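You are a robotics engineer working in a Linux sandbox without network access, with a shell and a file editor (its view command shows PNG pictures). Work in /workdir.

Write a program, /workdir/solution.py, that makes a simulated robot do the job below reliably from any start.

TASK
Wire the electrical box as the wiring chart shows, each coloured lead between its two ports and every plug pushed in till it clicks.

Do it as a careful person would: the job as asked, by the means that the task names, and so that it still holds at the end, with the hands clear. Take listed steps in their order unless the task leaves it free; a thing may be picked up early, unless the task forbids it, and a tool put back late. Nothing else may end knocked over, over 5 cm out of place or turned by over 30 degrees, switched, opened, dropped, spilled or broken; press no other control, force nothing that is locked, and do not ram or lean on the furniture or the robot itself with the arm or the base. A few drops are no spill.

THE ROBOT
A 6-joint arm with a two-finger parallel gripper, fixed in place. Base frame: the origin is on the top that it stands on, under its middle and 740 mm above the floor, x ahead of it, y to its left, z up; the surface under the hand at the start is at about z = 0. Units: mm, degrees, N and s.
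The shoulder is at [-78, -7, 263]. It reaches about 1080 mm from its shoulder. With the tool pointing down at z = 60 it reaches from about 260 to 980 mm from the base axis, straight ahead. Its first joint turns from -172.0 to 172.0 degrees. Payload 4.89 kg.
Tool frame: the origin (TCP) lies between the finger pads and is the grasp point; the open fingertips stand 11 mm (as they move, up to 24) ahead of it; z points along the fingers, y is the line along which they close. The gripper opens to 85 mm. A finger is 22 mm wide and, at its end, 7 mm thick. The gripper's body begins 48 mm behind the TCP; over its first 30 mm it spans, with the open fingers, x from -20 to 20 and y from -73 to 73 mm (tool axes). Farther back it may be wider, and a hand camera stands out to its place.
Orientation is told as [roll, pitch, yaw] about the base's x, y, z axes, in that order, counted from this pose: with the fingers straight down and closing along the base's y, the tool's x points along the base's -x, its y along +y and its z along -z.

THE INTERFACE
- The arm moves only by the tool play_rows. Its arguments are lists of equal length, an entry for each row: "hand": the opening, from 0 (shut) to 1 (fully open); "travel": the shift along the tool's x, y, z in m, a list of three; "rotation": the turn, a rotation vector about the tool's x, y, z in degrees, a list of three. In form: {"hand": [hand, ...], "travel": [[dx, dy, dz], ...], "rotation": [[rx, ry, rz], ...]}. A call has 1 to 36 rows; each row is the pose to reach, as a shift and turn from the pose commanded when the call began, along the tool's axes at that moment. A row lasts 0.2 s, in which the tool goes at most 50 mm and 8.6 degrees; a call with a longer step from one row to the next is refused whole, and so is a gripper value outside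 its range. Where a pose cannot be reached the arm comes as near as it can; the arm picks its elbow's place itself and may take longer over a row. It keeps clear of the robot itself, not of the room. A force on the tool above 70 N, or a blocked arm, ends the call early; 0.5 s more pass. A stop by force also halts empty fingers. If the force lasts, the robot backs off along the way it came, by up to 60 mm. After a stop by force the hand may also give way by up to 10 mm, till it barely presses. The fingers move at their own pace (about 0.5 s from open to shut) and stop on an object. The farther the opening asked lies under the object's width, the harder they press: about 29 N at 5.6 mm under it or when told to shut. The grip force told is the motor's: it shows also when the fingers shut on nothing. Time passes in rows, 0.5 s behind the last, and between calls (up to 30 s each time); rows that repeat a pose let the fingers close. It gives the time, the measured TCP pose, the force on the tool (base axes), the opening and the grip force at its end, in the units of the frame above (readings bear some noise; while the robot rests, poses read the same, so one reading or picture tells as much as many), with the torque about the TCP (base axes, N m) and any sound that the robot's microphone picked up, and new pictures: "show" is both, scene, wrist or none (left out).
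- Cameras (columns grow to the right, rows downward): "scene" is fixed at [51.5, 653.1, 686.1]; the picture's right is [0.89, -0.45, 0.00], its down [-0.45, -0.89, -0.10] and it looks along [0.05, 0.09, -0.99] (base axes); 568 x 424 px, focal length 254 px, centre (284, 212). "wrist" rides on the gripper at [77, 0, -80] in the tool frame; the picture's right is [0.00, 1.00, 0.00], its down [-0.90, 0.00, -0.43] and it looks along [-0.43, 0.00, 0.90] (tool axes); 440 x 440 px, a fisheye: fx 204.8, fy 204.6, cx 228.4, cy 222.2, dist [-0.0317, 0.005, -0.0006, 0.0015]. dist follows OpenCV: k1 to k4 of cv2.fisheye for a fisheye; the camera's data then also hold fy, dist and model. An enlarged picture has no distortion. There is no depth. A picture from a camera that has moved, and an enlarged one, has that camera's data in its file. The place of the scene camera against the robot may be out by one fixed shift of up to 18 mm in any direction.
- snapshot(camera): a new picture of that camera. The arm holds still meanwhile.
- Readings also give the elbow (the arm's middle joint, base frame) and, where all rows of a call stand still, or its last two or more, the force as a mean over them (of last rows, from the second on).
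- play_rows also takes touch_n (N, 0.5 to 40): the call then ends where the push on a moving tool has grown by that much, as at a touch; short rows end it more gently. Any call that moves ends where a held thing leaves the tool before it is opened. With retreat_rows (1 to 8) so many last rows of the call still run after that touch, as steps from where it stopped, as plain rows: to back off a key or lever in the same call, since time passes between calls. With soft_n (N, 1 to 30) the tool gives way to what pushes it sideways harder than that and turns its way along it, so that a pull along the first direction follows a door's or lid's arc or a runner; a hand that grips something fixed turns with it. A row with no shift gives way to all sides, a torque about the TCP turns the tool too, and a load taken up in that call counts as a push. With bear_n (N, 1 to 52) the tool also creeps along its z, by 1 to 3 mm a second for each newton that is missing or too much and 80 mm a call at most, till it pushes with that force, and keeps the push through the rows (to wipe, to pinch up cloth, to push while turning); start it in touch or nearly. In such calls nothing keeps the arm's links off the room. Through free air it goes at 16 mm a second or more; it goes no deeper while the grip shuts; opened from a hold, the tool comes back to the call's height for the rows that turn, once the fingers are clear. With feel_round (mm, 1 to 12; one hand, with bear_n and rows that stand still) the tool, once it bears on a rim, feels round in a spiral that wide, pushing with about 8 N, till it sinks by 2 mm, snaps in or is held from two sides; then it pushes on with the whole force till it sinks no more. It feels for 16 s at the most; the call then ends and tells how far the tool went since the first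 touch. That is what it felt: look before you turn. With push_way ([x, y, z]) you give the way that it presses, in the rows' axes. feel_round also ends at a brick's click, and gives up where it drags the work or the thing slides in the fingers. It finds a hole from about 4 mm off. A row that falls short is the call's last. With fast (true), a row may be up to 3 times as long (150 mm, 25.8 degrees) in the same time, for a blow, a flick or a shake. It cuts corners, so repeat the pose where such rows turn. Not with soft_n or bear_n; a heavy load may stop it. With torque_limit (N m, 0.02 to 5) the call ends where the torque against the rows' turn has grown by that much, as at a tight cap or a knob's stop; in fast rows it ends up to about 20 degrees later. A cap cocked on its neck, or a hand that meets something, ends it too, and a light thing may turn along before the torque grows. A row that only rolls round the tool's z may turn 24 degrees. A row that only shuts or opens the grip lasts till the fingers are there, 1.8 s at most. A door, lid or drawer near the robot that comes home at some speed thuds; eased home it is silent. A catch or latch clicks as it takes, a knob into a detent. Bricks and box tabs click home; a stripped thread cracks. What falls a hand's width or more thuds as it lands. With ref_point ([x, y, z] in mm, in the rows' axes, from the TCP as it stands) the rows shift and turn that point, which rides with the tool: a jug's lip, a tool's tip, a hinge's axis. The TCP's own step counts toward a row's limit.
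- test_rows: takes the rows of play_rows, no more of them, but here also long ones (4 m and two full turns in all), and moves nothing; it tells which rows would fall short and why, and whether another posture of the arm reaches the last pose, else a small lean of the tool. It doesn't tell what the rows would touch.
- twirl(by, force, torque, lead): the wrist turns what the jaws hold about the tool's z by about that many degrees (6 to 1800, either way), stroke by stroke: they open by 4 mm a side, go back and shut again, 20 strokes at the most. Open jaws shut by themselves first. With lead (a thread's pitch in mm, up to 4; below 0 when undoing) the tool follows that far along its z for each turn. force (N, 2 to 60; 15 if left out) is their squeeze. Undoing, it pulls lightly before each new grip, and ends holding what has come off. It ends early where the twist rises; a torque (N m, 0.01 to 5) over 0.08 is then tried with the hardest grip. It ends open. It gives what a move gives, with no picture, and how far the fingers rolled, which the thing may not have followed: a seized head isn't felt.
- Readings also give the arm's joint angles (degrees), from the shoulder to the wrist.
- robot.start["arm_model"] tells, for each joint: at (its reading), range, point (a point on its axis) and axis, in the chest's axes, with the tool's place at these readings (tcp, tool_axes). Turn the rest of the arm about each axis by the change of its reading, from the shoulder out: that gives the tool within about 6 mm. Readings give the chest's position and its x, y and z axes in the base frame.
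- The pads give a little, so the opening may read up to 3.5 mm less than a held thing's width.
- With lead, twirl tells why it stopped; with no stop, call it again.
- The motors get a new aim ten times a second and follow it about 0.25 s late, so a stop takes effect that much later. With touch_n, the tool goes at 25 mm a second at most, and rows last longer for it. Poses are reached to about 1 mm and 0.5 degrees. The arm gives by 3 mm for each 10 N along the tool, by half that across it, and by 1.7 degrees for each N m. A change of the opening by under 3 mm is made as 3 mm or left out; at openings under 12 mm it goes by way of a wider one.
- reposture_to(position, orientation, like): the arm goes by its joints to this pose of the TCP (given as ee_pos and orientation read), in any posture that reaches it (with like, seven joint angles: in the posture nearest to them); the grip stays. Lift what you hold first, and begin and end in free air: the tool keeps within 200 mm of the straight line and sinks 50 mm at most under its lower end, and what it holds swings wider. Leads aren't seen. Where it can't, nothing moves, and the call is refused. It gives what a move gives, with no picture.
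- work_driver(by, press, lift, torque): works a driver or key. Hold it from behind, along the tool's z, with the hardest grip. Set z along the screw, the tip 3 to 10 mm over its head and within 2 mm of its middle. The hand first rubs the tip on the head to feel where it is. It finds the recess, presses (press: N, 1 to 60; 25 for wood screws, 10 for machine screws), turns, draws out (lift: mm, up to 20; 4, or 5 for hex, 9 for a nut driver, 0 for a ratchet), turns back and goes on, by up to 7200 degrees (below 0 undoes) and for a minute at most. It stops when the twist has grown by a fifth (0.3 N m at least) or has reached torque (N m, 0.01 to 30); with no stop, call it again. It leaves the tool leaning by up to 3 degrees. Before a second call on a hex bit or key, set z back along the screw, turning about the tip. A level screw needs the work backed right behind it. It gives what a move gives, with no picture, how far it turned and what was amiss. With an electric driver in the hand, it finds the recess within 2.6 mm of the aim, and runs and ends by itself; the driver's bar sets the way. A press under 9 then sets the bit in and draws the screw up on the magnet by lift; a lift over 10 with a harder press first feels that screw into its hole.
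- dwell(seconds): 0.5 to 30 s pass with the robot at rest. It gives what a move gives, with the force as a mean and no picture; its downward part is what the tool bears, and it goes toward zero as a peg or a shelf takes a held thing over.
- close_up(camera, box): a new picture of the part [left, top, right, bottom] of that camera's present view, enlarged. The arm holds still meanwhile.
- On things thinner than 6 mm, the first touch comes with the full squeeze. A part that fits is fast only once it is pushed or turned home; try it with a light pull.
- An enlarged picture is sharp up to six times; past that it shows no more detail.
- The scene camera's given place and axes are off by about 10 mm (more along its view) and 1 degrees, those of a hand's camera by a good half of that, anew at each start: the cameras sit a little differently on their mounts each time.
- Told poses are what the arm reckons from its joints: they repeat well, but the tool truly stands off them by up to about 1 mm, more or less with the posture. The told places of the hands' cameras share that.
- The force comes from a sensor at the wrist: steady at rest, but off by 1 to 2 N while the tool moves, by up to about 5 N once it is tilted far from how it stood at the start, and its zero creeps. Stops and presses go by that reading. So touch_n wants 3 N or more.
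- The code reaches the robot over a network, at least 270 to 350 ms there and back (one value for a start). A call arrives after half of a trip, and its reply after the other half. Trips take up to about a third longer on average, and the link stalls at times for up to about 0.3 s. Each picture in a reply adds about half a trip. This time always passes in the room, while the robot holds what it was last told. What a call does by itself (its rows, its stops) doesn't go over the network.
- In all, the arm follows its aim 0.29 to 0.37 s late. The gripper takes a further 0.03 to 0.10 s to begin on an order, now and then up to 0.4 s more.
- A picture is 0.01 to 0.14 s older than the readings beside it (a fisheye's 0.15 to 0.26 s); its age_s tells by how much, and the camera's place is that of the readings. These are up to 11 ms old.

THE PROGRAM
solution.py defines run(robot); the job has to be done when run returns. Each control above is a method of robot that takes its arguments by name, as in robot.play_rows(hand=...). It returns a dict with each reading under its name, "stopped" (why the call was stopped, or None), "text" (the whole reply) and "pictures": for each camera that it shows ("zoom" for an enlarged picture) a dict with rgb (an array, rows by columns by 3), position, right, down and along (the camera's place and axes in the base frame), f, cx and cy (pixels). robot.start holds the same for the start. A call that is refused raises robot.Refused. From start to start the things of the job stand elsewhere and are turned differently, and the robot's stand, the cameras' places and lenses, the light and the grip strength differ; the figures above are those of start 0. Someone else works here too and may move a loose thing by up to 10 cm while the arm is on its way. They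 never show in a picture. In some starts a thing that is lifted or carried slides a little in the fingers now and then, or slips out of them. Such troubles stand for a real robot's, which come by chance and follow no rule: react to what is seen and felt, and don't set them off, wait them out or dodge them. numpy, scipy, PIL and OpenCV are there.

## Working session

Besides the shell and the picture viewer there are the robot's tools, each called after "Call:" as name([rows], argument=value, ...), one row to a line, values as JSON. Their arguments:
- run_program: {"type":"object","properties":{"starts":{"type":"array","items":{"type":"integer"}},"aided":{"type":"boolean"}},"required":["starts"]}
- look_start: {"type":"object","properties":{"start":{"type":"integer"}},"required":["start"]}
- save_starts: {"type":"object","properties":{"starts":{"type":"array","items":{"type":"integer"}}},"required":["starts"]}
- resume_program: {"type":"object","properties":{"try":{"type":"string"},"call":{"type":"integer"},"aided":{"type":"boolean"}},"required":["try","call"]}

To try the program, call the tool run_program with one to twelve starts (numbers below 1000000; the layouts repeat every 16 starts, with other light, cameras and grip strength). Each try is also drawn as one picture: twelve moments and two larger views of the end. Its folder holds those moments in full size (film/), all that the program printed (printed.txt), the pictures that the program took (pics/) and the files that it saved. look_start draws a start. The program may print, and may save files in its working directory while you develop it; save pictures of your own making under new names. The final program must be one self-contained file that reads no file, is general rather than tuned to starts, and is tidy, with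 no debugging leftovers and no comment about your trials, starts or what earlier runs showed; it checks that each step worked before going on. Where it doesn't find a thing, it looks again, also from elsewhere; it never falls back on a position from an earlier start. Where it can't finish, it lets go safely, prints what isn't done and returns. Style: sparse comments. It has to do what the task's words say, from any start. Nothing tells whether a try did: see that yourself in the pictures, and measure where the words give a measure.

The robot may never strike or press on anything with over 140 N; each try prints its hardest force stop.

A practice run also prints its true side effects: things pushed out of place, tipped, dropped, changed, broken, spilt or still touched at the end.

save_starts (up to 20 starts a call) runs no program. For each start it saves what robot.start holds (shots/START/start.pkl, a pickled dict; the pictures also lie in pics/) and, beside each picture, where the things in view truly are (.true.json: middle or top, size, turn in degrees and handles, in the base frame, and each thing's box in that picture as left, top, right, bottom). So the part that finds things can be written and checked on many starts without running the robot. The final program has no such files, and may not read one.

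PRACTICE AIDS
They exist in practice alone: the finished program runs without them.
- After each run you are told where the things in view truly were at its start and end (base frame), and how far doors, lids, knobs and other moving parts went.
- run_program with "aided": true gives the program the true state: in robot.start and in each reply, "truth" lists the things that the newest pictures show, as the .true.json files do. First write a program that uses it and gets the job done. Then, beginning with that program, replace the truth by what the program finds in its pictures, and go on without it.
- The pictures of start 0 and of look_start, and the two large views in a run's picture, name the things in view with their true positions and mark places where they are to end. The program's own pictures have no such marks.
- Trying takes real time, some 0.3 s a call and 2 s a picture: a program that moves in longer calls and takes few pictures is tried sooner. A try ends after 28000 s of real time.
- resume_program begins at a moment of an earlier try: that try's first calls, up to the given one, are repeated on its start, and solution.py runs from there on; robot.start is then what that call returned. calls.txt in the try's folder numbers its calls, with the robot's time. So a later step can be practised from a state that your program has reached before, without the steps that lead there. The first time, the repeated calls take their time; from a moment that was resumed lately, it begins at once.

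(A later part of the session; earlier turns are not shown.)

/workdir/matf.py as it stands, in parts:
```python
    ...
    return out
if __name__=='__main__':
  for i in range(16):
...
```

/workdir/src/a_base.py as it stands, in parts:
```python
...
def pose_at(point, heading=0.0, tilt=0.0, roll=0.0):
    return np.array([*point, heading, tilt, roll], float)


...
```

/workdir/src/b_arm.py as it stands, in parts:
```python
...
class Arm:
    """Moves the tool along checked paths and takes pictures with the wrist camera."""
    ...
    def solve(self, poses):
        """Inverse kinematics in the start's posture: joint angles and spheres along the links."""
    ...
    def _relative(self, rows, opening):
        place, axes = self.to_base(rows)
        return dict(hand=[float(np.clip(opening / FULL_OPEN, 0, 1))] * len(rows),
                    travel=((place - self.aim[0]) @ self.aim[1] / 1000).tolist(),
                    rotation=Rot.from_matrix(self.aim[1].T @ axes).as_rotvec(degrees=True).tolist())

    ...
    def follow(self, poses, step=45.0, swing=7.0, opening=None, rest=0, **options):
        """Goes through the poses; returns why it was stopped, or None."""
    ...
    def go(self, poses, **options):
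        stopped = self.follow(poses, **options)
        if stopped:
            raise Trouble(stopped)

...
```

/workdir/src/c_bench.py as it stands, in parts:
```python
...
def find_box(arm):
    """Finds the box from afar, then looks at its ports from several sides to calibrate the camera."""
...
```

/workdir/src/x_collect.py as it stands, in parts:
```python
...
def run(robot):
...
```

```bash
cd /workdir && cat src/c_bench.py src/x_collect.py; cat tile.py; ls runs
```

```text
# ---------------------------------------------------------------- finding the bench and the ports

def mat_frames(pictures):
    """Likely bench frames, best first, from the dark mat on the table and the blue wall behind it."""
    cell, n = 6.0, 220
    points = grid([-n * cell, -n * cell, 0], [cell, 0, 0], [0, cell, 0], 2 * n + 1, 2 * n + 1)
    layers = []
    for picture, mount in pictures:
        view = View(picture, Frame(), mount)
        rgb, seen = view.sample(points).astype(np.float32) + 4, view.sees(points)
        grey = seen & (rgb.min(2) > 0.67 * rgb.max(2)) & (rgb.max(2) > 45)
        blue = seen & (rgb[..., 2] > 1.5 * rgb[..., 0])
        layers.append(np.dstack([np.log(rgb.mean(2)), grey, blue]).astype(np.float32))
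    deep, wide = (int(round(half / cell)) for half in MAT_HALF)
    found = []
    for heading in np.arange(0, 180, 2.0):
        spin = cv2.getRotationMatrix2D((n, n), heading, 1)
        score, wall = 0, 0
        for layer in layers:
            light, grey, blue = np.moveaxis(cv2.warpAffine(layer, spin, layer.shape[:2]), 2, 0)
            wall = wall + blue
            for axis, half, span, weight in ((1, deep, (3, 2 * wide), 1.0), (0, wide, (2 * deep, 3), 0.6)):
                rise = np.roll(light, -2, axis) - np.roll(light, 2, axis)
                rise *= (np.roll(grey, -2, axis) > 0.9) & (np.roll(grey, 2, axis) > 0.9)
                for side in (1, -1):
                    edge = cv2.boxFilter(np.clip((side * rise - 0.15) / 0.25, 0, 1), -1, span)
                    score = score + weight * np.roll(edge, -side * half, axis)
        v, u = np.unravel_index(np.argmax(score), score.shape)
        band = wall[max(v - wide, 0):v + wide]
        facing = heading if band[:, u + 85:u + 130].sum() >= band[:, max(u - 130, 0):max(u - 85, 0)].sum() else heading - 180
        found.append((score[v, u], turn([heading, 0, 0]) @ [(u - n) * cell, (v - n) * cell, 0], facing))
    _, middle, heading = max(found, key=lambda f: f[0])
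    return [Frame(*(middle - MAT_MIDDLE * ahead(h)), wrap(h)) for h in (heading, heading + 180)]


def hole_response(view, middle, half_y, half_z, scale):
    """How much each place of the port face around a point looks like a dark hole in a light frame."""
    y, z = np.meshgrid(np.arange(-10 * scale, 10 * scale + 1), np.arange(-8 * scale, 8 * scale + 1))
    hole = np.clip(6.2 * scale - abs(y) + 0.5, 0, 1) * np.clip(4.2 * scale - abs(z) + 0.5, 0, 1)
    pattern = cv2.GaussianBlur((1 - hole).astype(np.float32), (0, 0), 0.4 * scale)
    points = grid(middle + [0, -half_y - 10, -half_z - 8], [0, 1 / scale, 0], [0, 0, 1 / scale],
                  2 * (half_y + 10) * scale + 1, 2 * (half_z + 8) * scale + 1)
    face = view.sample(points, view.rgb.astype(np.float32).mean(2))
    response = cv2.matchTemplate(face, pattern, cv2.TM_CCOEFF_NORMED)
    inner = points[8 * scale:-8 * scale, 10 * scale:-10 * scale]
    return response * view.sees(inner, 6), inner


def first_ports(view):
    """Matches the holes in a wide picture to the pattern of ports: {port: pixel}."""
    response, points = hole_response(view, np.array([0, 0, 70.0]), 330, 110, 2)
    peaks = points[(response > 0.72) & (response == cv2.dilate(response, np.ones((21, 21))))][:80]
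    holes, model = peaks[:, 1] + 1j * peaks[:, 2], PORTS[:, 1] + 1j * PORTS[:, 2]
    best, best_score = {}, 7.0
    for (a, b), (i, j) in itertools.product(itertools.permutations(holes, 2), ((0, 4), (1, 5), (1, 4), (7, 10))):
        scale = (b - a) / (model[j] - model[i])
        if not 0.75 < abs(scale) < 1.3 or abs(np.angle(scale)) > 0.25:
            continue
        gaps = np.abs((a + scale * (model - model[i]))[:, None] - holes)
        score = np.sum(np.clip(1.3 - gaps.min(1) / 8, 0, 1))
        if score > best_score:
            best_score = score
            best = {k: view.project(peaks[gaps[k].argmin()]) for k in range(12) if gaps[k].min() < 8}
    return best


def port_pixels(view, reach):
    """The exact pixel of each port that shows within reach (mm) of where it is expected."""
    found = {}
    for k in np.flatnonzero(view.sees(PORTS, 10)):
        response, points = hole_response(view, PORTS[k], reach, reach, 4)
        v, u = np.unravel_index(np.argmax(response), response.shape)
        if response[v, u] > 0.88 and 0 < v < response.shape[0] - 1 and 0 < u < response.shape[1] - 1:
            fine = [0.5 * (a - c) / (a - 2 * b + c) for a, b, c in (response[v, u - 1:u + 2], response[v - 1:v + 2, u])]
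            found[k] = view.project(points[v, u] + np.array([0, *fine]) / 4)
    return found


def adjust(sightings, frame, mount):
    """The bench frame and the camera's mount that best explain all sightings of the ports."""
    def residuals(values):
        errors = [View(picture, Frame(*values[:4]), values[4:]).project(PORTS[list(found)]) - list(found.values())
                  for picture, found in sightings if found]
        return np.concatenate([np.concatenate(errors).ravel(), values[2:3] / 3, values[4:7] / 30, values[7:] / 2])
    fit = least_squares(residuals, np.concatenate([frame.values, mount]), loss="soft_l1", f_scale=0.5)
    return Frame(*fit.x[:4]), fit.x[4:], float(np.sqrt(np.mean(fit.fun ** 2)))


FURNITURE = (((0, -248, 0), (75, 248, 168)), ((75, -230, 0), (150, 230, 120)), ((345, -900, 0), (400, 900, 1000)),
             ((30, -720, 0), (320, -260, 90)), ((85, -720, 0), (320, -260, 190)), ((150, -720, 0), (320, -260, 290)))
CALIBRATION_POSES = ((-170, 0, 200, 0, 35, 0), (-110, 90, 140, 0, 45, 0), (-110, 50, 150, -35, 35, 0),
                     (-110, 0, 230, 0, 5, 0), (-110, -60, 150, 35, 35, 0), (-110, -90, 140, 0, 45, 0),
                     (-90, 0, 110, 0, 35, 0))


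def find_box(arm):
    """Finds the box from afar, then looks at its ports from several sides to calibrate the camera."""
    pictures = [(picture, None) for picture in arm.robot.start["pictures"].values()]
    for attempt in range(3):
        for frame in mat_frames(pictures):
            arm.frame = frame
            high = pose_at([-200, (0, 120, -120)[attempt], 350], 0, 10)
            if arm.follow([shifted(arm.pose, UP * max(0, 360 - arm.pose[2])), high], opening=FULL_OPEN, rest=1):
                continue
            view = arm.look(PORTS, 30)
            sightings = [(view.picture, first_ports(view))]
            if sightings[0][1]:
                arm.frame, arm.mount, _ = adjust(sightings, arm.frame, arm.mount)
                arm.solids = list(FURNITURE)
                if calibrate(arm, sightings):
                    return
            pictures = pictures[-2:] + [(arm.snapshot().picture, None)]
        pictures.append((arm.robot.snapshot(camera="scene")["pictures"]["scene"], None))
    raise Trouble("the box was not found")


def calibrate(arm, sightings):
    for pose in np.array(CALIBRATION_POSES, float):
        if arm.path_clearance([pose], FULL_OPEN) < 20 or arm.follow([pose], rest=2):
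            continue
        view = arm.look(PORTS[np.abs(PORTS[:, 1] - pose[1] + pose[0] * math.tan(math.radians(pose[3]))) < 200 + 2 * (pose[2] - 200) * (pose[2] < 200) * 0.4], 10)
        sightings.append((view.picture, port_pixels(view, 12)))
        arm.frame, arm.mount, _ = adjust(sightings, arm.frame, arm.mount)
    sightings = [(picture, port_pixels(View(picture, arm.frame, arm.mount), 3)) for picture, _ in sightings]
    if sum(len(found) >= 4 for _, found in sightings) < 4:
        return False
    arm.frame, arm.mount, error = adjust(sightings, arm.frame, arm.mount)
    print("CAL", arm.frame.values.round(2).tolist(), arm.mount.round(3).tolist(), round(error, 3), [len(f) for _, f in sightings])
    return error < 0.8

import pickle
def run(robot):
    arm = Arm(robot)
    find_box(arm)
    out=dict(frame=arm.frame.values, mount=arm.mount, pics={}, truth={})
    def keep(name, view):
        out['pics'][name]=view.picture
    orig=robot.close_up
    def cu(**k):
        r=orig(**k); out['truth'][len(out['pics'])]=r.get('truth'); return r
    robot.close_up=cu
    for i,y in enumerate((270,0,-270)):
        p=pose_at([-105,y,240]); print(arm.path_clearance([p],85), arm.follow([p],rest=1))
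        keep(f's{i}',arm.look(np.array([[x,y+d,0] for x in (-330,10) for d in (-190,190)])))
    for i,p in enumerate([pose_at([-150,-250,300],-30,45)]):
        print(arm.path_clearance([p],85), arm.follow([p],rest=1))
        keep(f'chart{i}',arm.look(np.array([[70,-290,0],[70,-690,0],[250,-290,270],[230,-690,270]]),12))
    seen={}
    for t in out['truth'].values():
        for th in (t['things'] if isinstance(t,dict) else t or []):
            if 'plug' in th['name']: seen[(th['name'],tuple(th['centre']))]=th
            if th['name']=='white lead': wl=th
    cs=np.array(wl['corners']); ends=cs[np.argsort(-cs[:,2])[:2]]; d=ends.mean(0)-wl['centre']; d[2]=0; d=unit(d)
    for e in ends: seen[('w',tuple(e))]=dict(name='white plug',centre=list(e+d*27),yaw=math.degrees(math.atan2(d[1],d[0]))-90)
    out['plugs']=list(seen.values())
    order=sorted(seen.values(),key=lambda th:(arm.frame.axes.T@(th['centre']-arm.frame.origin))[1])
    for j,th in enumerate(order):
        if 'white' not in th['name'] and j%3!=1: continue
        c=arm.frame.axes.T@(th['centre']-arm.frame.origin); h=wrap(th['yaw']+90-arm.frame.values[3])
        for k,p in enumerate((pose_at(c-ahead(h)*40+UP*130,h,10),pose_at(c-ahead(h)*55+UP*75,h,35))):
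            cl=arm.path_clearance([p],36); print(arm.solve(p)[0].round(),end=' '); ok=arm.reaches([p])
            print(th['name'],c.round(),round(h),k,round(cl),ok)
            if cl>5 and ok and not arm.follow([p],opening=36,rest=2):
                keep(f'p{j}_{k}',arm.look(c+np.array([[x,y,0] for x in (-45,45) for y in (-45,45)])))
        arm.follow([shifted(arm.pose,UP*60)])
    pickle.dump(out,open('data.pkl','wb'))
import sys, cv2, numpy as np
out=sys.argv[1]; cols=int(sys.argv[2]); sc=float(sys.argv[3])
ims=[]
for f in sys.argv[4:]:
    im=cv2.imread(f); im=cv2.resize(im,None,fx=sc,fy=sc,interpolation=cv2.INTER_CUBIC if sc>1 else cv2.INTER_AREA)
    cv2.putText(im,f.split('/')[-1][:-4],(3,14),0,0.5,(0,255,255),1); ims.append(im)
H=max(i.shape[0] for i in ims);W=max(i.shape[1] for i in ims)
ims=[cv2.copyMakeBorder(i,0,H-i.shape[0],0,W-i.shape[1],0) for i in ims]
while len(ims)%cols: ims.append(ims[0]*0)
cv2.imwrite(out,np.vstack([np.hstack(ims[i:i+cols]) for i in range(0,len(ims),cols)]))
002_start1
003_start6
004_start6
005_start6
006_start6
007_start6
008_start6
009_start6
010_start15
010_start2
011_start16
011_start17
011_start18
011_start19
011_start20
011_start21
011_start22
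011_start23
```

```bash
cd /workdir && for s in 16 17 18 19 20 21 22 23; do echo == $s; grep -v '^$' runs/011_start$s/printed.txt | head -30 | cut -c1-200; done; ls runs/011_start16/pics; cat runs/011_start16/calls.txt | head -60
```

```text
== 16
CAL [220.02, 600.06, 0.82, -0.03] [1.62, 1.144, 2.072, 0.37, -0.301, 0.373] 0.149 [12, 12, 8, 10, 10, 9, 7, 8]
79.87536456944548 None
117.2078272313676 None
117.02480258177275 out of reach
119.5006188307017 out of reach
[[ 79.  -4. 147.  92.]] white plug [-155. -292.    6.] -12 0 118 True
[[ 98.  18. 140. 114.]] white plug [-155. -292.    6.] -12 1 73 True
[[ 79.   3. 140.  92.]] white plug [-145. -241.    6.] -12 0 129 True
[[ 96.  22. 134. 112.]] white plug [-145. -241.    6.] -12 1 73 True
[[ 71.  19. 119.  83.]] yellow plug [-41. -98.   6.] -12 0 57 True
[[ 83.  32. 116.  96.]] yellow plug [-41. -98.   6.] -12 1 59 True
[[77. 40. 84. 72.]] orange plug [-46. 115.   6.] 4 0 67 True
[[86. 48. 87. 80.]] orange plug [-46. 115.   6.] 4 1 68 True
[[87. 45. 75. 58.]] red plug [-181.  183.    6.] 28 0 90 True
[[95. 51. 84. 62.]] red plug [-181.  183.    6.] 28 1 73 True
== 17
CAL [601.22, -80.45, 0.49, 89.98] [1.865, -0.18, -5.663, 0.477, 0.298, 0.145] 0.145 [12, 12, 8, 9, 10, 9, 7, 8]
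80.33076835806595 None
117.01025395452352 None
117.05068302027078 None
118.94895864899672 None
[[ -29.   71.   21. -116.]] white plug [-157. -309.    7.] -3 0 130 True
[[ -35.   86.    0. -127.]] white plug [-157. -309.    7.] -3 1 -100 False
[[ -31.   59.   45. -118.]] white plug [-155. -258.    7.] -3 0 -100 True
[[ -37.   74.   26. -129.]] white plug [-155. -258.    7.] -3 1 -100 True
[[ -33.   42.   78. -126.]] blue plug [-116. -137.    7.] 3 0 -100 True
[[ -39.   54.   64. -138.]] blue plug [-116. -137.    7.] 3 1 -100 True
[[ -38.   20.  115. -127.]] orange plug [-51.  42.   7.] -1 0 -100 True
[[ -46.   33.  106. -141.]] orange plug [-51.  42.   7.] -1 1 -100 True
[[ -60.    4.  134. -165.]] green plug [-111.  252.    7.] 15 0 -100 True
[[ -63.   24.  119. -170.]] green plug [-111.  252.    7.] 15 1 -100 True
== 18
CAL [599.92, -218.75, 0.47, -90.01] [2.459, -0.728, 1.682, -0.305, -0.213, -0.336] 0.137 [12, 12, 8, 9, 10, 9, 8, 8]
80.24865478067362 None
117.2078272313676 None
117.20782723136762 None
119.45435828257533 None
[[-86. -36. 165.  14.]] white plug [   5. -411.    7.] -10 0 -100 False
[[-65. 142. 178.  30.]] white plug [   5. -411.    7.] -10 1 -100 False
[[-71. -19. 160.  29.]] white plug [  14. -360.    7.] -10 0 50 False
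[[-49.  45. 169.  46.]] white plug [  14. -360.    7.] -10 1 -100 False
[[-27.  17. 124.  62.]] yellow plug [-41. -59.   7.] 0 0 64 True
[[-14.  31. 127.  73.]] yellow plug [-41. -59.   7.] 0 1 66 True
[[-18.  41.  82.  60.]] orange plug [-52. 191.   7.] 12 0 68 True
[[-9. 48. 89. 65.]] orange plug [-52. 191.   7.] 12 1 70 True
[[-18.  64.  39.  54.]] green plug [  2. 347.   7.] 17 0 30 True
[[-12.  65.  55.  56.]] green plug [  2. 347.   7.] 17 1 36 True
== 19
CAL [600.92, -218.76, 0.77, -89.98] [-1.613, -0.753, -7.69, -0.613, 0.681, -0.124] 0.122 [12, 12, 7, 9, 10, 9, 8, 8]
79.84922758676446 None
116.83540891344389 None
117.00902119928226 None
119.1000061471527 None
[[-101.  -44.  166.  -22.]] white plug [  19. -417.    6.] 12 0 -100 False
[[-120. -171.  168.  -36.]] white plug [  19. -417.    6.] 12 1 -100 False
[[-81. -30. 164.  -3.]] white plug [   8. -366.    6.] 12 0 -100 False
[[ -89. -185.  173.   -9.]] white plug [   8. -366.    6.] 12 1 -100 False
[[-20.  15. 125.  72.]] yellow plug [-108.  -66.    6.] -2 0 124 True
[[ -6.  30. 126.  85.]] yellow plug [-108.  -66.    6.] -2 1 73 True
[[-17.  37.  90.  75.]] orange plug [-75. 137.   6.] -2 0 97 True
[[-7. 46. 91. 84.]] orange plug [-75. 137.   6.] -2 1 73 True
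[[-17.  54.  55. 109.]] green plug [-44. 229.   6.] -36 0 49 True
[[-10.  70.  35. 121.]] green plug [-44. 229.   6.] -36 1 51 True
== 20
CAL [650.07, 168.66, 1.11, 89.8] [-3.595, -8.027, 7.509, 0.076, 0.557, 0.132] 0.172 [12, 12, 8, 10, 10, 9, 8, 8]
79.5614103594937 None
116.90058017817579 None
117.0652181945656 None
119.33202400357204 None
[[  -3.   82.    0. -107.]] white plug [  -0. -340.    6.] 14 0 -100 False
[[  -9.   87.    0. -117.]] white plug [  -0. -340.    6.] 14 1 -100 False
[[  -4.   71.   23. -108.]] white plug [ -13. -290.    6.] 14 0 47 True
[[ -10.   87.    0. -119.]] white plug [ -13. -290.    6.] 14 1 -100 True
[[  -8.   45.   74. -105.]] yellow plug [ -53. -155.    6.] 7 0 54 True
[[ -16.   52.   71. -117.]] yellow plug [ -53. -155.    6.] 7 1 72 True
[[ -18.   10.  130. -115.]] orange plug [-89. 154.   6.] 7 0 95 True
[[ -30.   22.  127. -133.]] orange plug [-89. 154.   6.] 7 1 72 True
[[  -4.   -5.  146. -110.]] green plug [ 21. 294.   6.] 16 0 -9 True
[[ -22.   11.  146. -133.]] green plug [ 21. 294.   6.] 16 1 16 True
== 21
CAL [650.26, -218.72, 0.32, -89.96] [1.61, -2.522, -3.463, -0.215, 0.15, 0.252] 0.136 [12, 12, 8, 10, 10, 9, 8, 8]
80.16517480463452 None
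117.01349736008004 None
116.95181135675394 None
119.25327864933489 None
[[-21.  -8. 149.  99.]] white plug [-168. -315.    7.] -31 0 130 True
[[ -3.  16. 141. 123.]] white plug [-168. -315.    7.] -31 1 73 True
[[-25.  -1. 143.  96.]] white plug [-132. -275.    8.] -31 0 131 True
[[ -8.  19. 136. 117.]] white plug [-132. -275.    8.] -31 1 74 True
[[-19.  19. 122.  38.]] yellow plug [-120.  -45.    7.] 33 0 117 True
[[ -9.  34. 132.  42.]] yellow plug [-120.  -45.    7.] 33 1 73 True
[[-12.  38.  88.  71.]] orange plug [-126.  110.    7.] 7 0 130 True
[[-3. 46. 91. 78.]] orange plug [-126.  110.    7.] 7 1 73 True
[[-15.  71.  24.  69.]] green plug [-29. 312.   7.] 5 0 54 True
[[-8. 72. 36. 74.]] green plug [-29. 312.   7.] 5 1 56 True
== 22
CAL [649.11, 168.95, 0.89, 89.99] [-0.023, -4.113, 0.371, -0.391, -0.204, -0.124] 0.142 [12, 12, 8, 9, 10, 9, 8, 8]
80.05238565355211 None
116.83667762634285 None
116.79792684613486 None
119.14484850724558 None
[[-1. 57. 53. -0.]] white plug [ -53. -319.    6.] -91 0 9 True
[[-1. 56. 79. -0.]] white plug [ -53. -319.    6.] -91 1 -13 True
[[-10.  49.  69.  -9.]] white plug [-170. -272.    6.] -91 0 41 True
[[-11.  51.  91.  -9.]] white plug [-170. -272.    6.] -91 1 72 True
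[[ -11.   38.   85. -107.]] yellow plug [ -85. -106.    6.] 6 0 100 True
[[ -19.   47.   82. -120.]] yellow plug [ -85. -106.    6.] 6 1 72 True
[[-10.  18. 121. -81.]] orange plug [-46.  57.   6.] -19 0 56 True
[[-24.  27. 129. -96.]] orange plug [-46.  57.   6.] -19 1 59 True
[[-13. -12. 153. -84.]] green plug [-19. 282.   6.] -19 0 47 True
[[ -41.    3.  164. -116.]] green plug [-19. 282.   6.] -19 1 -100 False
== 23
CAL [219.37, 598.7, 0.72, -0.03] [-6.762, 1.652, 10.775, -0.953, 0.131, -0.181] 0.155 [12, 12, 8, 9, 10, 9, 8, 8]
79.81599023135844 None
117.19533131455128 None
116.63124768382991 out of reach
119.15935105478138 out of reach
[[ 71.  -8. 152.  63.]] white plug [-116. -288.    6.] 8 0 117 True
[[ 93.  20. 153.  84.]] white plug [-116. -288.    6.] 8 1 73 True
[[ 75.   0. 145.  67.]] white plug [-123. -237.    6.] 8 0 130 True
[[ 94.  22. 145.  85.]] white plug [-123. -237.    6.] 8 1 73 True
[[ 70.  14. 128.  41.]] yellow plug [-65. -98.   6.] 29 0 66 True
[[ 82.  32. 137.  47.]] yellow plug [-65. -98.   6.] 29 1 67 True
[[83. 40. 82. 96.]] orange plug [-124.   99.    6.] -13 0 90 True
[[ 92.  51.  75. 108.]] orange plug [-124.   99.    6.] -13 1 73 True
[[88. 60. 45. 71.]] green plug [-184.  276.    6.] 17 0 130 True
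[[95. 65. 52. 76.]] green plug [-184.  276.    6.] 17 1 73 True
000_scene.json
000_scene.png
000_wrist.json
000_wrist.png
002_zoom.json
002_zoom.png
005_zoom.json
005_zoom.png
007_zoom.json
007_zoom.png
010_zoom.json
010_zoom.png
012_zoom.json
012_zoom.png
015_zoom.json
015_zoom.png
017_zoom.json
017_zoom.png
020_zoom.json
020_zoom.png
022_zoom.json
022_zoom.png
025_zoom.json
025_zoom.png
027_zoom.json
027_zoom.png
029_zoom.json
029_zoom.png
033_zoom.json
033_zoom.png
037_zoom.json
037_zoom.png
041_zoom.json
041_zoom.png
045_zoom.json
045_zoom.png
050_zoom.json
050_zoom.png
054_zoom.json
054_zoom.png
058_zoom.json
058_zoom.png
062_zoom.json
062_zoom.png
067_zoom.json
067_zoom.png
071_zoom.json
071_zoom.png
1 3.8 s play_rows
2 4.1 s close_up
3 7.0 s play_rows
4 7.3 s close_up
5 9.9 s play_rows
6 10.2 s close_up
7 13.4 s play_rows
8 13.7 s close_up
9 17.1 s play_rows
10 17.5 s close_up
11 20.9 s play_rows
12 21.2 s close_up
13 24.4 s play_rows
14 24.8 s close_up
15 27.4 s play_rows
16 27.7 s close_up
17 31.3 s play_rows
18 31.6 s close_up
19 34.7 s play_rows
20 35.0 s close_up
21 37.8 s play_rows
22 38.1 s close_up
23 39.6 s play_rows
24 39.9 s close_up
25 40.4 s test_rows
26 42.9 s play_rows
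27 43.3 s close_up
28 43.7 s test_rows
29 46.3 s play_rows
30 46.6 s close_up
31 48.2 s play_rows
32 48.5 s test_rows
33 51.1 s play_rows
34 51.4 s close_up
35 51.9 s test_rows
36 54.5 s play_rows
37 54.9 s close_up
38 56.4 s play_rows
39 56.7 s test_rows
40 59.5 s play_rows
41 59.8 s close_up
42 60.3 s test_rows
43 62.8 s play_rows
44 63.2 s close_up
45 64.7 s play_rows
46 65.0 s test_rows
47 67.8 s play_rows
48 68.1 s close_up
49 68.6 s test_rows
50 71.2 s play_rows
51 71.5 s close_up
52 73.0 s play_rows
53 73.3 s test_rows
54 76.3 s play_rows
55 76.6 s close_up
56 77.0 s test_rows
57 79.6 s play_rows
58 79.9 s close_up
59 81.5 s play_rows
```

```bash
cd /workdir && cat > dump.py <<'E'
import sys,pickle,cv2,numpy as np
def dump(run,names,out,cols,sc=1):
    d=pickle.load(open(f'runs/{run}/data.pkl','rb'))
    return [(f'{run[4:]} {n}',d['pics'][n]['rgb']) for n in (names or d['pics']) if n in d['pics']]
def sheet(items,out,cols,sc=1):
    ims=[]
    for n,im in items:
        im=cv2.resize(im[...,::-1].copy(),None,fx=sc,fy=sc,interpolation=cv2.INTER_CUBIC if sc>1 else cv2.INTER_AREA)
        cv2.putText(im,n,(3,14),0,0.5,(0,255,255),1); ims.append(im)
    H=max(i.shape[0] for i in ims);W=max(i.shape[1] for i in ims)
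    ims=[cv2.copyMakeBorder(i,0,H-i.shape[0],0,W-i.shape[1],0) for i in ims]
    while len(ims)%cols: ims.append(ims[0]*0)
    cv2.imwrite(out,np.vstack([np.hstack(ims[i:i+cols]) for i in range(0,len(ims),cols)]))
if __name__=='__main__':
    it=[]
    for r in ['011_start16','011_start17','011_start18']: it+=dump(r,['s0','s1','s2'],0,0)
    print(it[0][1].shape)
    sheet(it,'v/t.png',3,0.8)
E
python3 dump.py
```

```text
(440, 440, 3)
```

View /workdir/v/t.png

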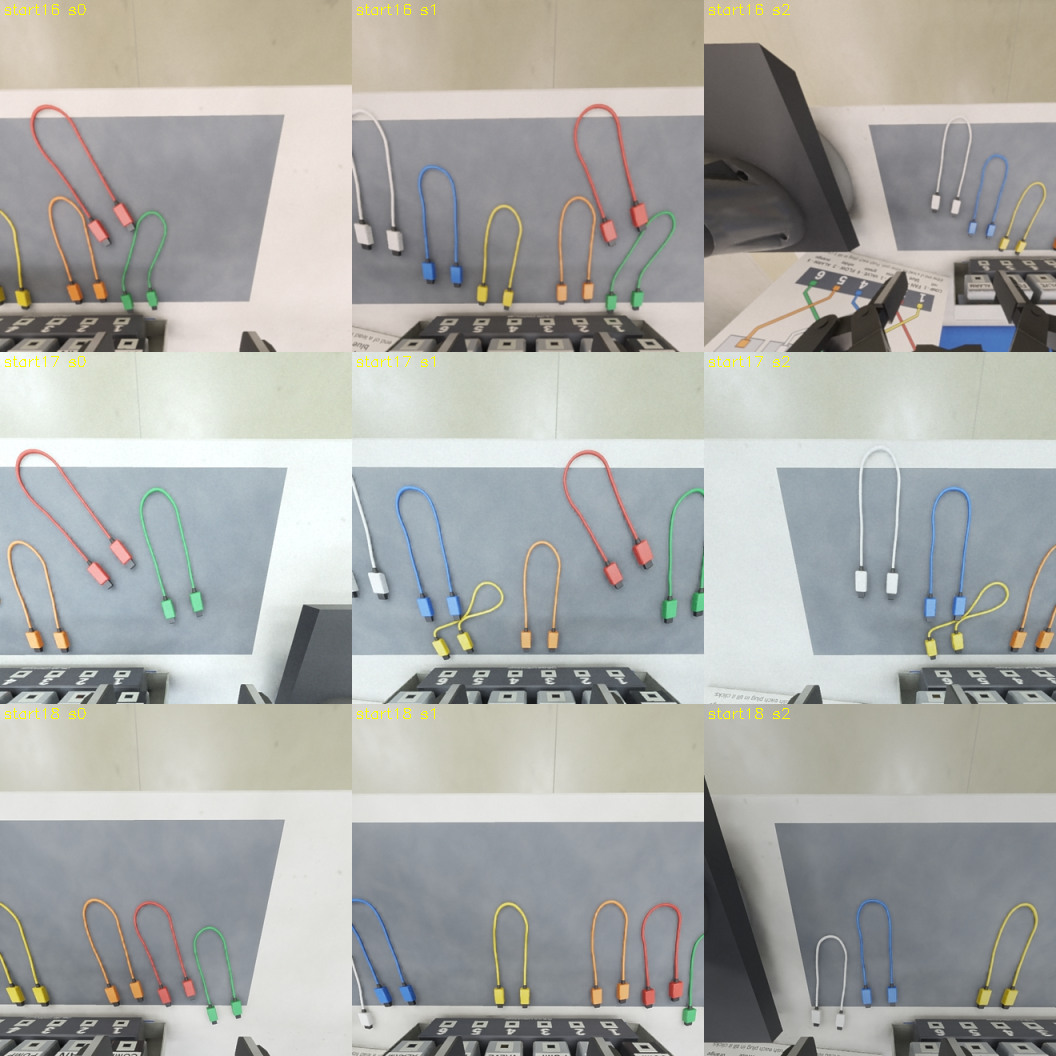

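```bash
cd /workdir && python3 -c "
from dump import *
it=[]
for r in ['011_start19','011_start20','011_start21','011_start22','011_start23']: it+=dump(r,['s0','s1','s2','chart0'],0,0)
sheet(it,'v/t.png',4,0.7)
"; grep -i -A3 "out of reach" runs/011_start16/*.txt | head -20; ls runs/011_start16
```

```text
runs/011_start16/printed.txt:117.02480258177275 out of reach
runs/011_start16/printed.txt:119.5006188307017 out of reach
runs/011_start16/printed.txt-[[ 79.  -4. 147.  92.]] white plug [-155. -292.    6.] -12 0 118 True
runs/011_start16/printed.txt-[[ 98.  18. 140. 114.]] white plug [-155. -292.    6.] -12 1 73 True
runs/011_start16/printed.txt-[[ 79.   3. 140.  92.]] white plug [-145. -241.    6.] -12 0 129 True
calls.txt
data.pkl
film
film.png
pics
printed.txt
solution.py
```

View /workdir/v/t.png

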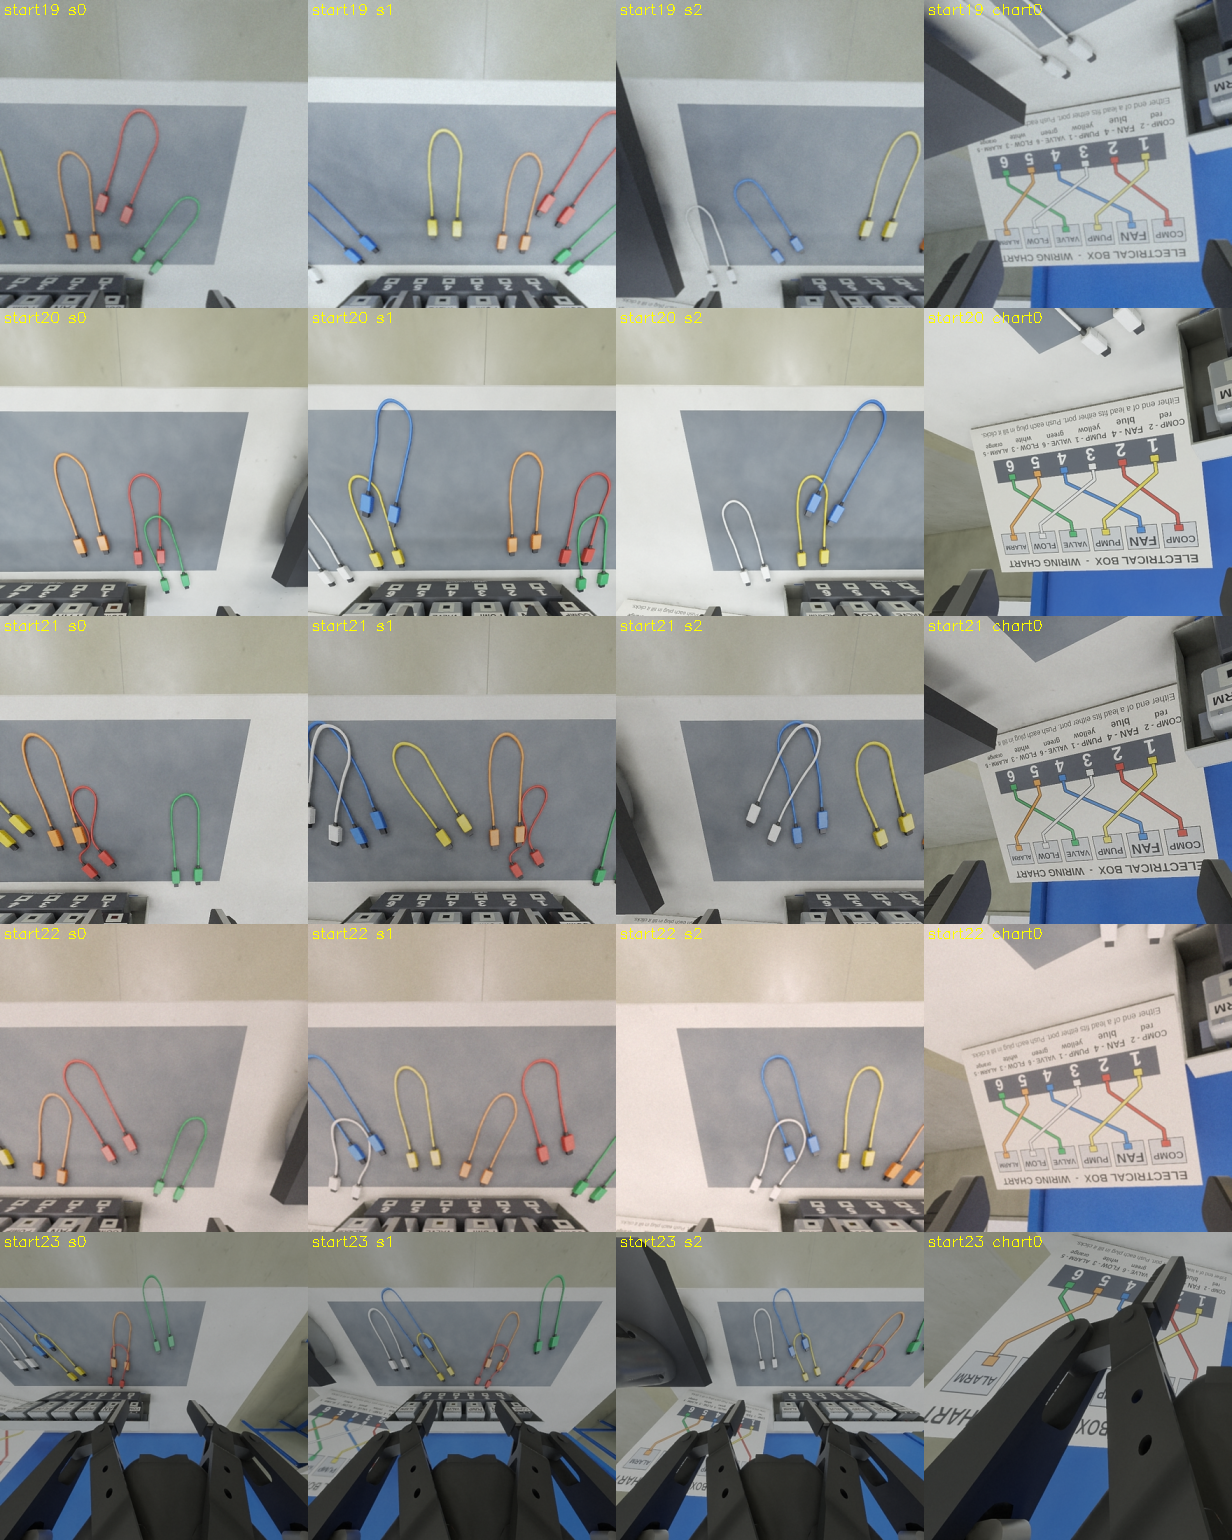

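```bash
cd /workdir && python3 -c "
import pickle,json,glob,numpy as np
for r in sorted(glob.glob('runs/01[01]*')):
    j=json.load(open(r+'/pics/000_wrist.json'))
    d=pickle.load(open(r+'/data.pkl','rb'))
    print(r,{k:j[k] for k in ('f','cx','cy')},[ (round(d['pics'][k]['f']),round(d['pics'][k]['cx']),round(d['pics'][k]['cy'])) for k in ('s0','s1','s2')])
"; python3 tile.py v/t.png 4 0.7 runs/011_start23/pics/000_wrist.png runs/011_start16/pics/000_wrist.png runs/011_start16/film/*0[3-6]*; ls runs/011_start16/film
```

```text
runs/010_start15 {'f': 204.8, 'cx': 228.4, 'cy': 222.2} [(204, 221, 370), (206, 218, 369), (204, 220, 368)]
runs/010_start2 {'f': 204.8, 'cx': 228.4, 'cy': 222.2} [(211, 221, 368), (211, 224, 369), (211, 221, 368)]
runs/011_start16 {'f': 204.8, 'cx': 228.4, 'cy': 222.2} [(211, 222, 371), (210, 222, 373), (144, 309, 309)]
runs/011_start17 {'f': 204.8, 'cx': 228.4, 'cy': 222.2} [(220, 227, 370), (220, 227, 370), (220, 230, 371)]
runs/011_start18 {'f': 204.8, 'cx': 228.4, 'cy': 222.2} [(208, 221, 371), (207, 221, 372), (207, 221, 373)]
runs/011_start19 {'f': 204.8, 'cx': 228.4, 'cy': 222.2} [(211, 221, 374), (212, 222, 375), (212, 222, 375)]
runs/011_start20 {'f': 204.8, 'cx': 228.4, 'cy': 222.2} [(202, 222, 366), (203, 225, 364), (203, 225, 364)]
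runs/011_start21 {'f': 204.8, 'cx': 228.4, 'cy': 222.2} [(213, 227, 373), (211, 228, 373), (211, 228, 373)]
runs/011_start22 {'f': 204.8, 'cx': 228.4, 'cy': 222.2} [(208, 217, 369), (208, 217, 369), (208, 217, 370)]
runs/011_start23 {'f': 204.8, 'cx': 228.4, 'cy': 222.2} [(103, 220, 220), (103, 220, 220), (103, 220, 220)]
00_0s.png
01_7s.png
02_21s.png
03_27s.png
04_35s.png
05_40s.png
06_51s.png
07_57s.png
08_63s.png
09_68s.png
10_80s.png
11_82s.png
```

```bash
cd /workdir && cat > src/x_t.py <<'E'

def run(robot):
    arm = Arm(robot)
    find_box(arm)
    arm.go([pose_at([-105,0,240])])
    for y in (-150,-200,-230,-270):
        for z in (160,240,300):
            for t in (0,20):
                p=pose_at([-105,y,z],0,t)
                tx=robot.test_rows(**arm._relative(np.array([p]),85))['text']
                print(y,z,t,arm.solve(p)[0].round(),tx[:230].replace('\n',' '))
    print(arm.follow([pose_at([-105,-270,240])]), arm.reading['text'])
E
cat src/a_base.py src/b_arm.py src/c_bench.py src/x_t.py > solution.py
```

```text
(no output)
```

Call:
run_program(starts=[16])

```text
start 16: the program ran to its end; ended at 41 s after 42 calls; force stops 0; side effects: none; picture: runs/012_start16/film.png
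truly, at the start (base frame, mm): green lead middle [96.0, 807.0, 3.0]; green plug middle [192.0, 818.0, 7.0], turned -82.0 degrees; green plug middle [199.0, 766.0, 7.0], turned -82.0 degrees; red lead middle [-41.0, 712.0, 3.0]; red plug middle [39.0, 783.0, 7.0], turned -62.0 degrees; red plug middle [63.0, 737.0, 7.0], turned -62.0 degrees; orange lead middle [72.0, 682.0, 3.0]; orange plug middle [174.0, 715.0, 7.0], turned -86.0 degrees; orange plug middle [178.0, 663.0, 7.0], turned -86.0 degrees; yellow lead middle [83.0, 548.0, 3.0]; yellow plug middle [189.0, 553.0, 7.0], turned -102.0 degrees; yellow plug middle [179.0, 502.0, 7.0], turned -102.0 degrees; blue lead middle [32.0, 446.0, 3.0]; blue plug middle [139.0, 457.0, 7.0], turned -98.0 degrees; blue plug middle [131.0, 406.0, 7.0], turned -98.0 degrees; white lead middle [-32.0, 356.0, 3.0]
truly, at the end (base frame, mm): green lead middle [96.0, 807.0, 3.0]; green plug middle [192.0, 818.0, 7.0], turned -82.0 degrees; green plug middle [199.0, 766.0, 7.0], turned -82.0 degrees; red lead middle [-41.0, 712.0, 3.0]; red plug middle [39.0, 783.0, 7.0], turned -62.0 degrees; red plug middle [63.0, 737.0, 7.0], turned -62.0 degrees; orange lead middle [72.0, 682.0, 3.0]; orange plug middle [174.0, 715.0, 7.0], turned -86.0 degrees; orange plug middle [178.0, 663.0, 7.0], turned -86.0 degrees; yellow lead middle [83.0, 548.0, 3.0]; yellow plug middle [189.0, 553.0, 7.0], turned -102.0 degrees; yellow plug middle [179.0, 502.0, 7.0], turned -102.0 degrees; blue lead middle [32.0, 446.0, 3.0]; blue plug middle [139.0, 457.0, 7.0], turned -98.0 degrees; blue plug middle [131.0, 406.0, 7.0], turned -98.0 degrees; white lead middle [-32.0, 356.0, 3.0]
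ch
-230 160 0 [[ 61.  -3. 139.  61.]] every row is in reach
-230 160 20 [[ 73.   1. 141.  72.]] every row is in reach
-230 240 0 [[ 61. -12. 132.  61.]] every row is in reach
-230 240 20 [[ 73. -10. 135.  72.]] every row is in reach
-230 300 0 [[ 61. -17. 126.  61.]] would fall short: row 1 (row 1: the arm would meet the robot's body; short by 5.0 mm and 0.0 degrees; no clear posture reaches the last pose from here; it does with the tool turned by [-15.0, 0.0, 0.0] degrees about the base axes)
-230 300 20 [[ 73. -15. 129.  72.]] would fall short: row 1 (row 1: the arm would meet the robot's body; short by 4.0 mm and 0.0 degrees; no clear posture reaches the last pose from here; it does with the tool turned by [-14.0, 0.0, -5.0] degrees about the base axes
-270 160 0 [[ 57.  -9. 145.  57.]] every row is in reach
-270 160 20 [[ 71.  -5. 147.  70.]] every row is in reach
-270 240 0 [[ 57. -19. 137.  57.]] would fall short: row 1 (row 1: the arm would meet the robot's body; short by 18.0 mm and 0.0 degrees; no clear posture reaches the last pose from here; it does with the tool turned by [-15.0, 0.0, 0.0] degrees about the base axes
-270 240 20 [[ 71. -17. 140.  70.]] would fall short: row 1 (row 1: the arm would meet the robot's body; short by 10.0 mm and 1.0 degrees; no clear posture reaches the last pose from here; it does with the tool turned by [-14.0, 0.0, -5.0] degrees about the base axe
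-270 300 0 [[ 57. -24. 130.  57.]] would fall short: row 1 (row 1: the arm would meet the robot's body; short by 42.0 mm and 0.0 degrees; no clear posture reaches the last pose from here; it does with the tool turned by [-15.0, 0.0, 0.0] degrees about the base axes
-270 300 20 [[ 71. -22. 133.  70.]] would fall short: row 1 (row 1: the arm would meet the robot's body; short by 40.0 mm and 3.0 degrees; no clear posture reaches the last pose from here; it does with the tool turned by [-14.0, 0.0, -5.0] degrees about the base axe
out of reach time: 41.0
ee_pos: [115.1, 348.7, 240.9]
orientation: [0.1, 0.1, 0.1]
ft_force: [-0.8, 0.2, 0.4]
torque: [-0.02, -0.11, -0.01]
grip_width: 85.2
gripper_force: 0.1
joint angles: [58.6, -16.1, 0.0, 134.8, 118.8, 89.8, 58.5]
elbow: [-7.0, -97.2, 670.9]
out of reach, approached as far as the arm can: row 8 (row 8: the arm would meet the robot's body; short by 7.0 mm and 0.0 degrees)
joints allow a turn about the tool's z of: [110.0, -230.0]
chest position: [0.1, -0.1, 262.9]
chest axes: [[1.0, 0.0, 0.0], [0.0, 1.0, 0.0], [0.0, 0.0, 1.0]]
```

```bash
cd /workdir && python3 tile.py v/t.png 3 0.8 runs/011_start18/film/0[15]* runs/011_start18/pics/000_scene.png runs/011_start16/film/0[15]* runs/011_start16/pics/000_scene.png; python3 -c "
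import pickle,numpy as np
np.set_printoptions(precision=1,suppress=True,linewidth=150)
s=pickle.load(open('shots/2/start.pkl','rb'))
m=s['arm_model']
for k in m: print(k,np.array(m[k]).tolist())
print(s.keys())
"
```

```text
at [-6.84, -6.05, 0.0, 99.29, 93.26, 90.06, -6.83]
range [[-170.0, 170.0], [-95.0, 112.0], [0.0, 0.0], [2.0, 164.0], [-66.0, 273.0], [-170.0, 170.0], [-175.0, 175.0]]
point [[60.0, 0.0, 0.0], [76.4, 137.0, 0.0], [76.4, 137.0, 0.0], [16.3, 12.3, 422.7], [404.9, -34.3, 400.5], [420.0, 91.8, 400.5], [519.3, 79.8, 300.6]]
axis [[0.0, 0.0, 1.0], [0.119, 0.9929, 0.0], [0.0, 0.0, 0.0], [0.119, 0.9929, 0.0], [-0.119, -0.9929, 0.0], [-0.9929, 0.119, -0.0004], [0.0003, -0.001, -1.0]]
slides [False, False, False, False, False, False, False]
tcp [519.4, 79.7, 158.5]
tool_axes [[-1.0, 0.0001, -0.0003], [0.0001, 1.0, -0.001], [0.0003, -0.001, -1.0]]
dict_keys(['stopped', 'text', 'time', 'ee_pos', 'orientation', 'ft_force', 'torque', 'grip_width', 'gripper_force', 'joint angles', 'elbow', 'chest position', 'chest axes', 'pictures', 'arm_model'])
```

View /workdir/v/t.png

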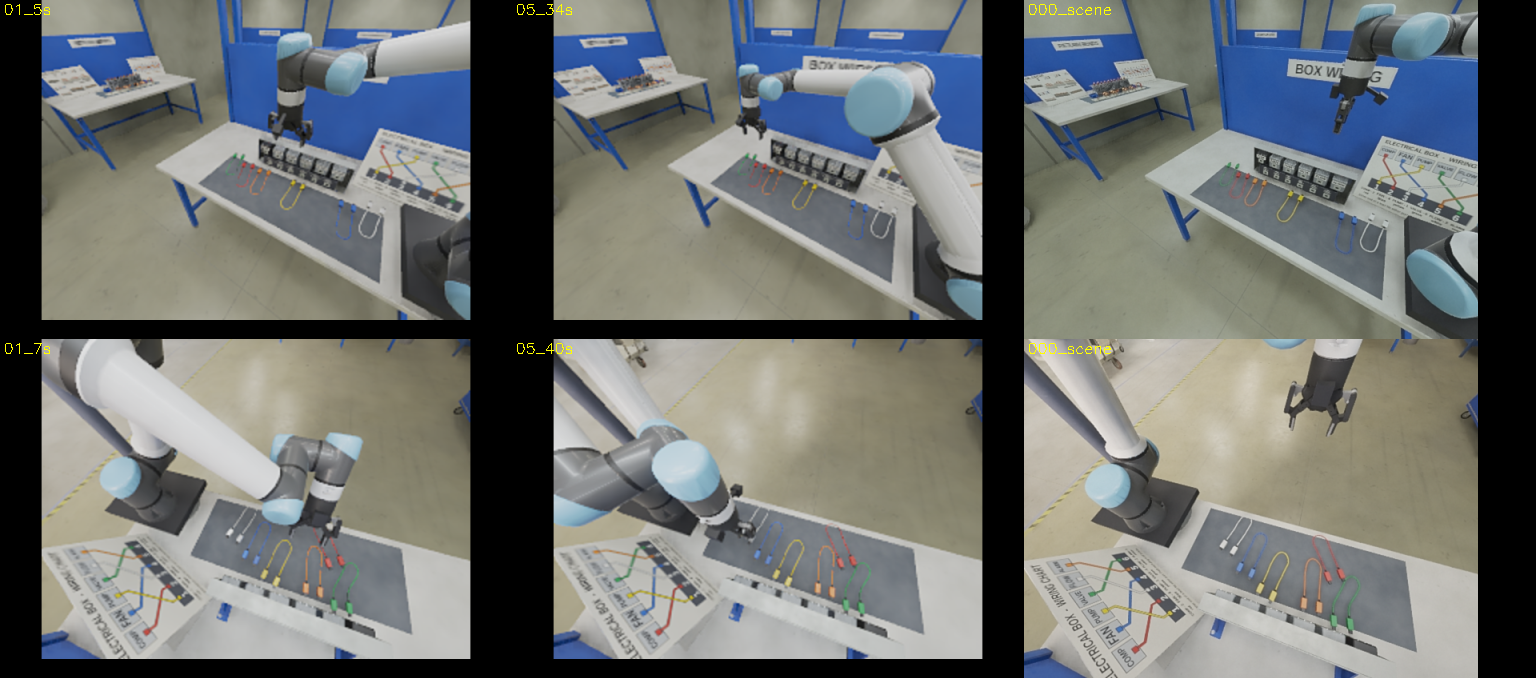

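```bash
cd /workdir && python3 -c "
from dump import *
it=[]
for r in ['011_start16','011_start17','011_start18','011_start19','011_start20','011_start21','011_start22','011_start23','010_start2','010_start15']:
    d=pickle.load(open(f'runs/{r}/data.pkl','rb'))
    ks=[k for k in d['pics'] if k[0]=='p']
    print(r,ks)
    it+=dump(r,ks[:4],0,0)
sheet(it[:30],'v/t.png',6,0.55)
"
```

```text
011_start16 ['p0_0', 'p0_1', 'p1_0', 'p1_1', 'p4_0', 'p4_1', 'p7_0', 'p7_1', 'p10_0', 'p10_1']
011_start17 ['p0_0']
011_start18 ['p4_0', 'p4_1', 'p7_0', 'p7_1', 'p10_0', 'p10_1']
011_start19 ['p4_0', 'p4_1', 'p7_0', 'p7_1', 'p10_0', 'p10_1']
011_start20 ['p1_0', 'p4_0', 'p4_1', 'p7_0', 'p7_1', 'p10_1']
011_start21 ['p0_0', 'p0_1', 'p1_0', 'p1_1', 'p4_0', 'p4_1', 'p7_0', 'p7_1', 'p10_0', 'p10_1']
011_start22 ['p0_0', 'p1_0', 'p1_1', 'p4_0', 'p4_1', 'p7_0', 'p7_1', 'p10_0']
011_start23 ['p0_0', 'p0_1', 'p1_0', 'p1_1', 'p4_0', 'p4_1', 'p7_0', 'p7_1', 'p10_0', 'p10_1']
010_start2 ['p0_0', 'p2_0', 'p2_1', 'p4_0', 'p4_1', 'p6_0', 'p6_1', 'p8_0', 'p8_1']
010_start15 ['p0_0', 'p0_1', 'p2_0', 'p2_1', 'p4_0', 'p4_1', 'p6_0', 'p6_1']
```

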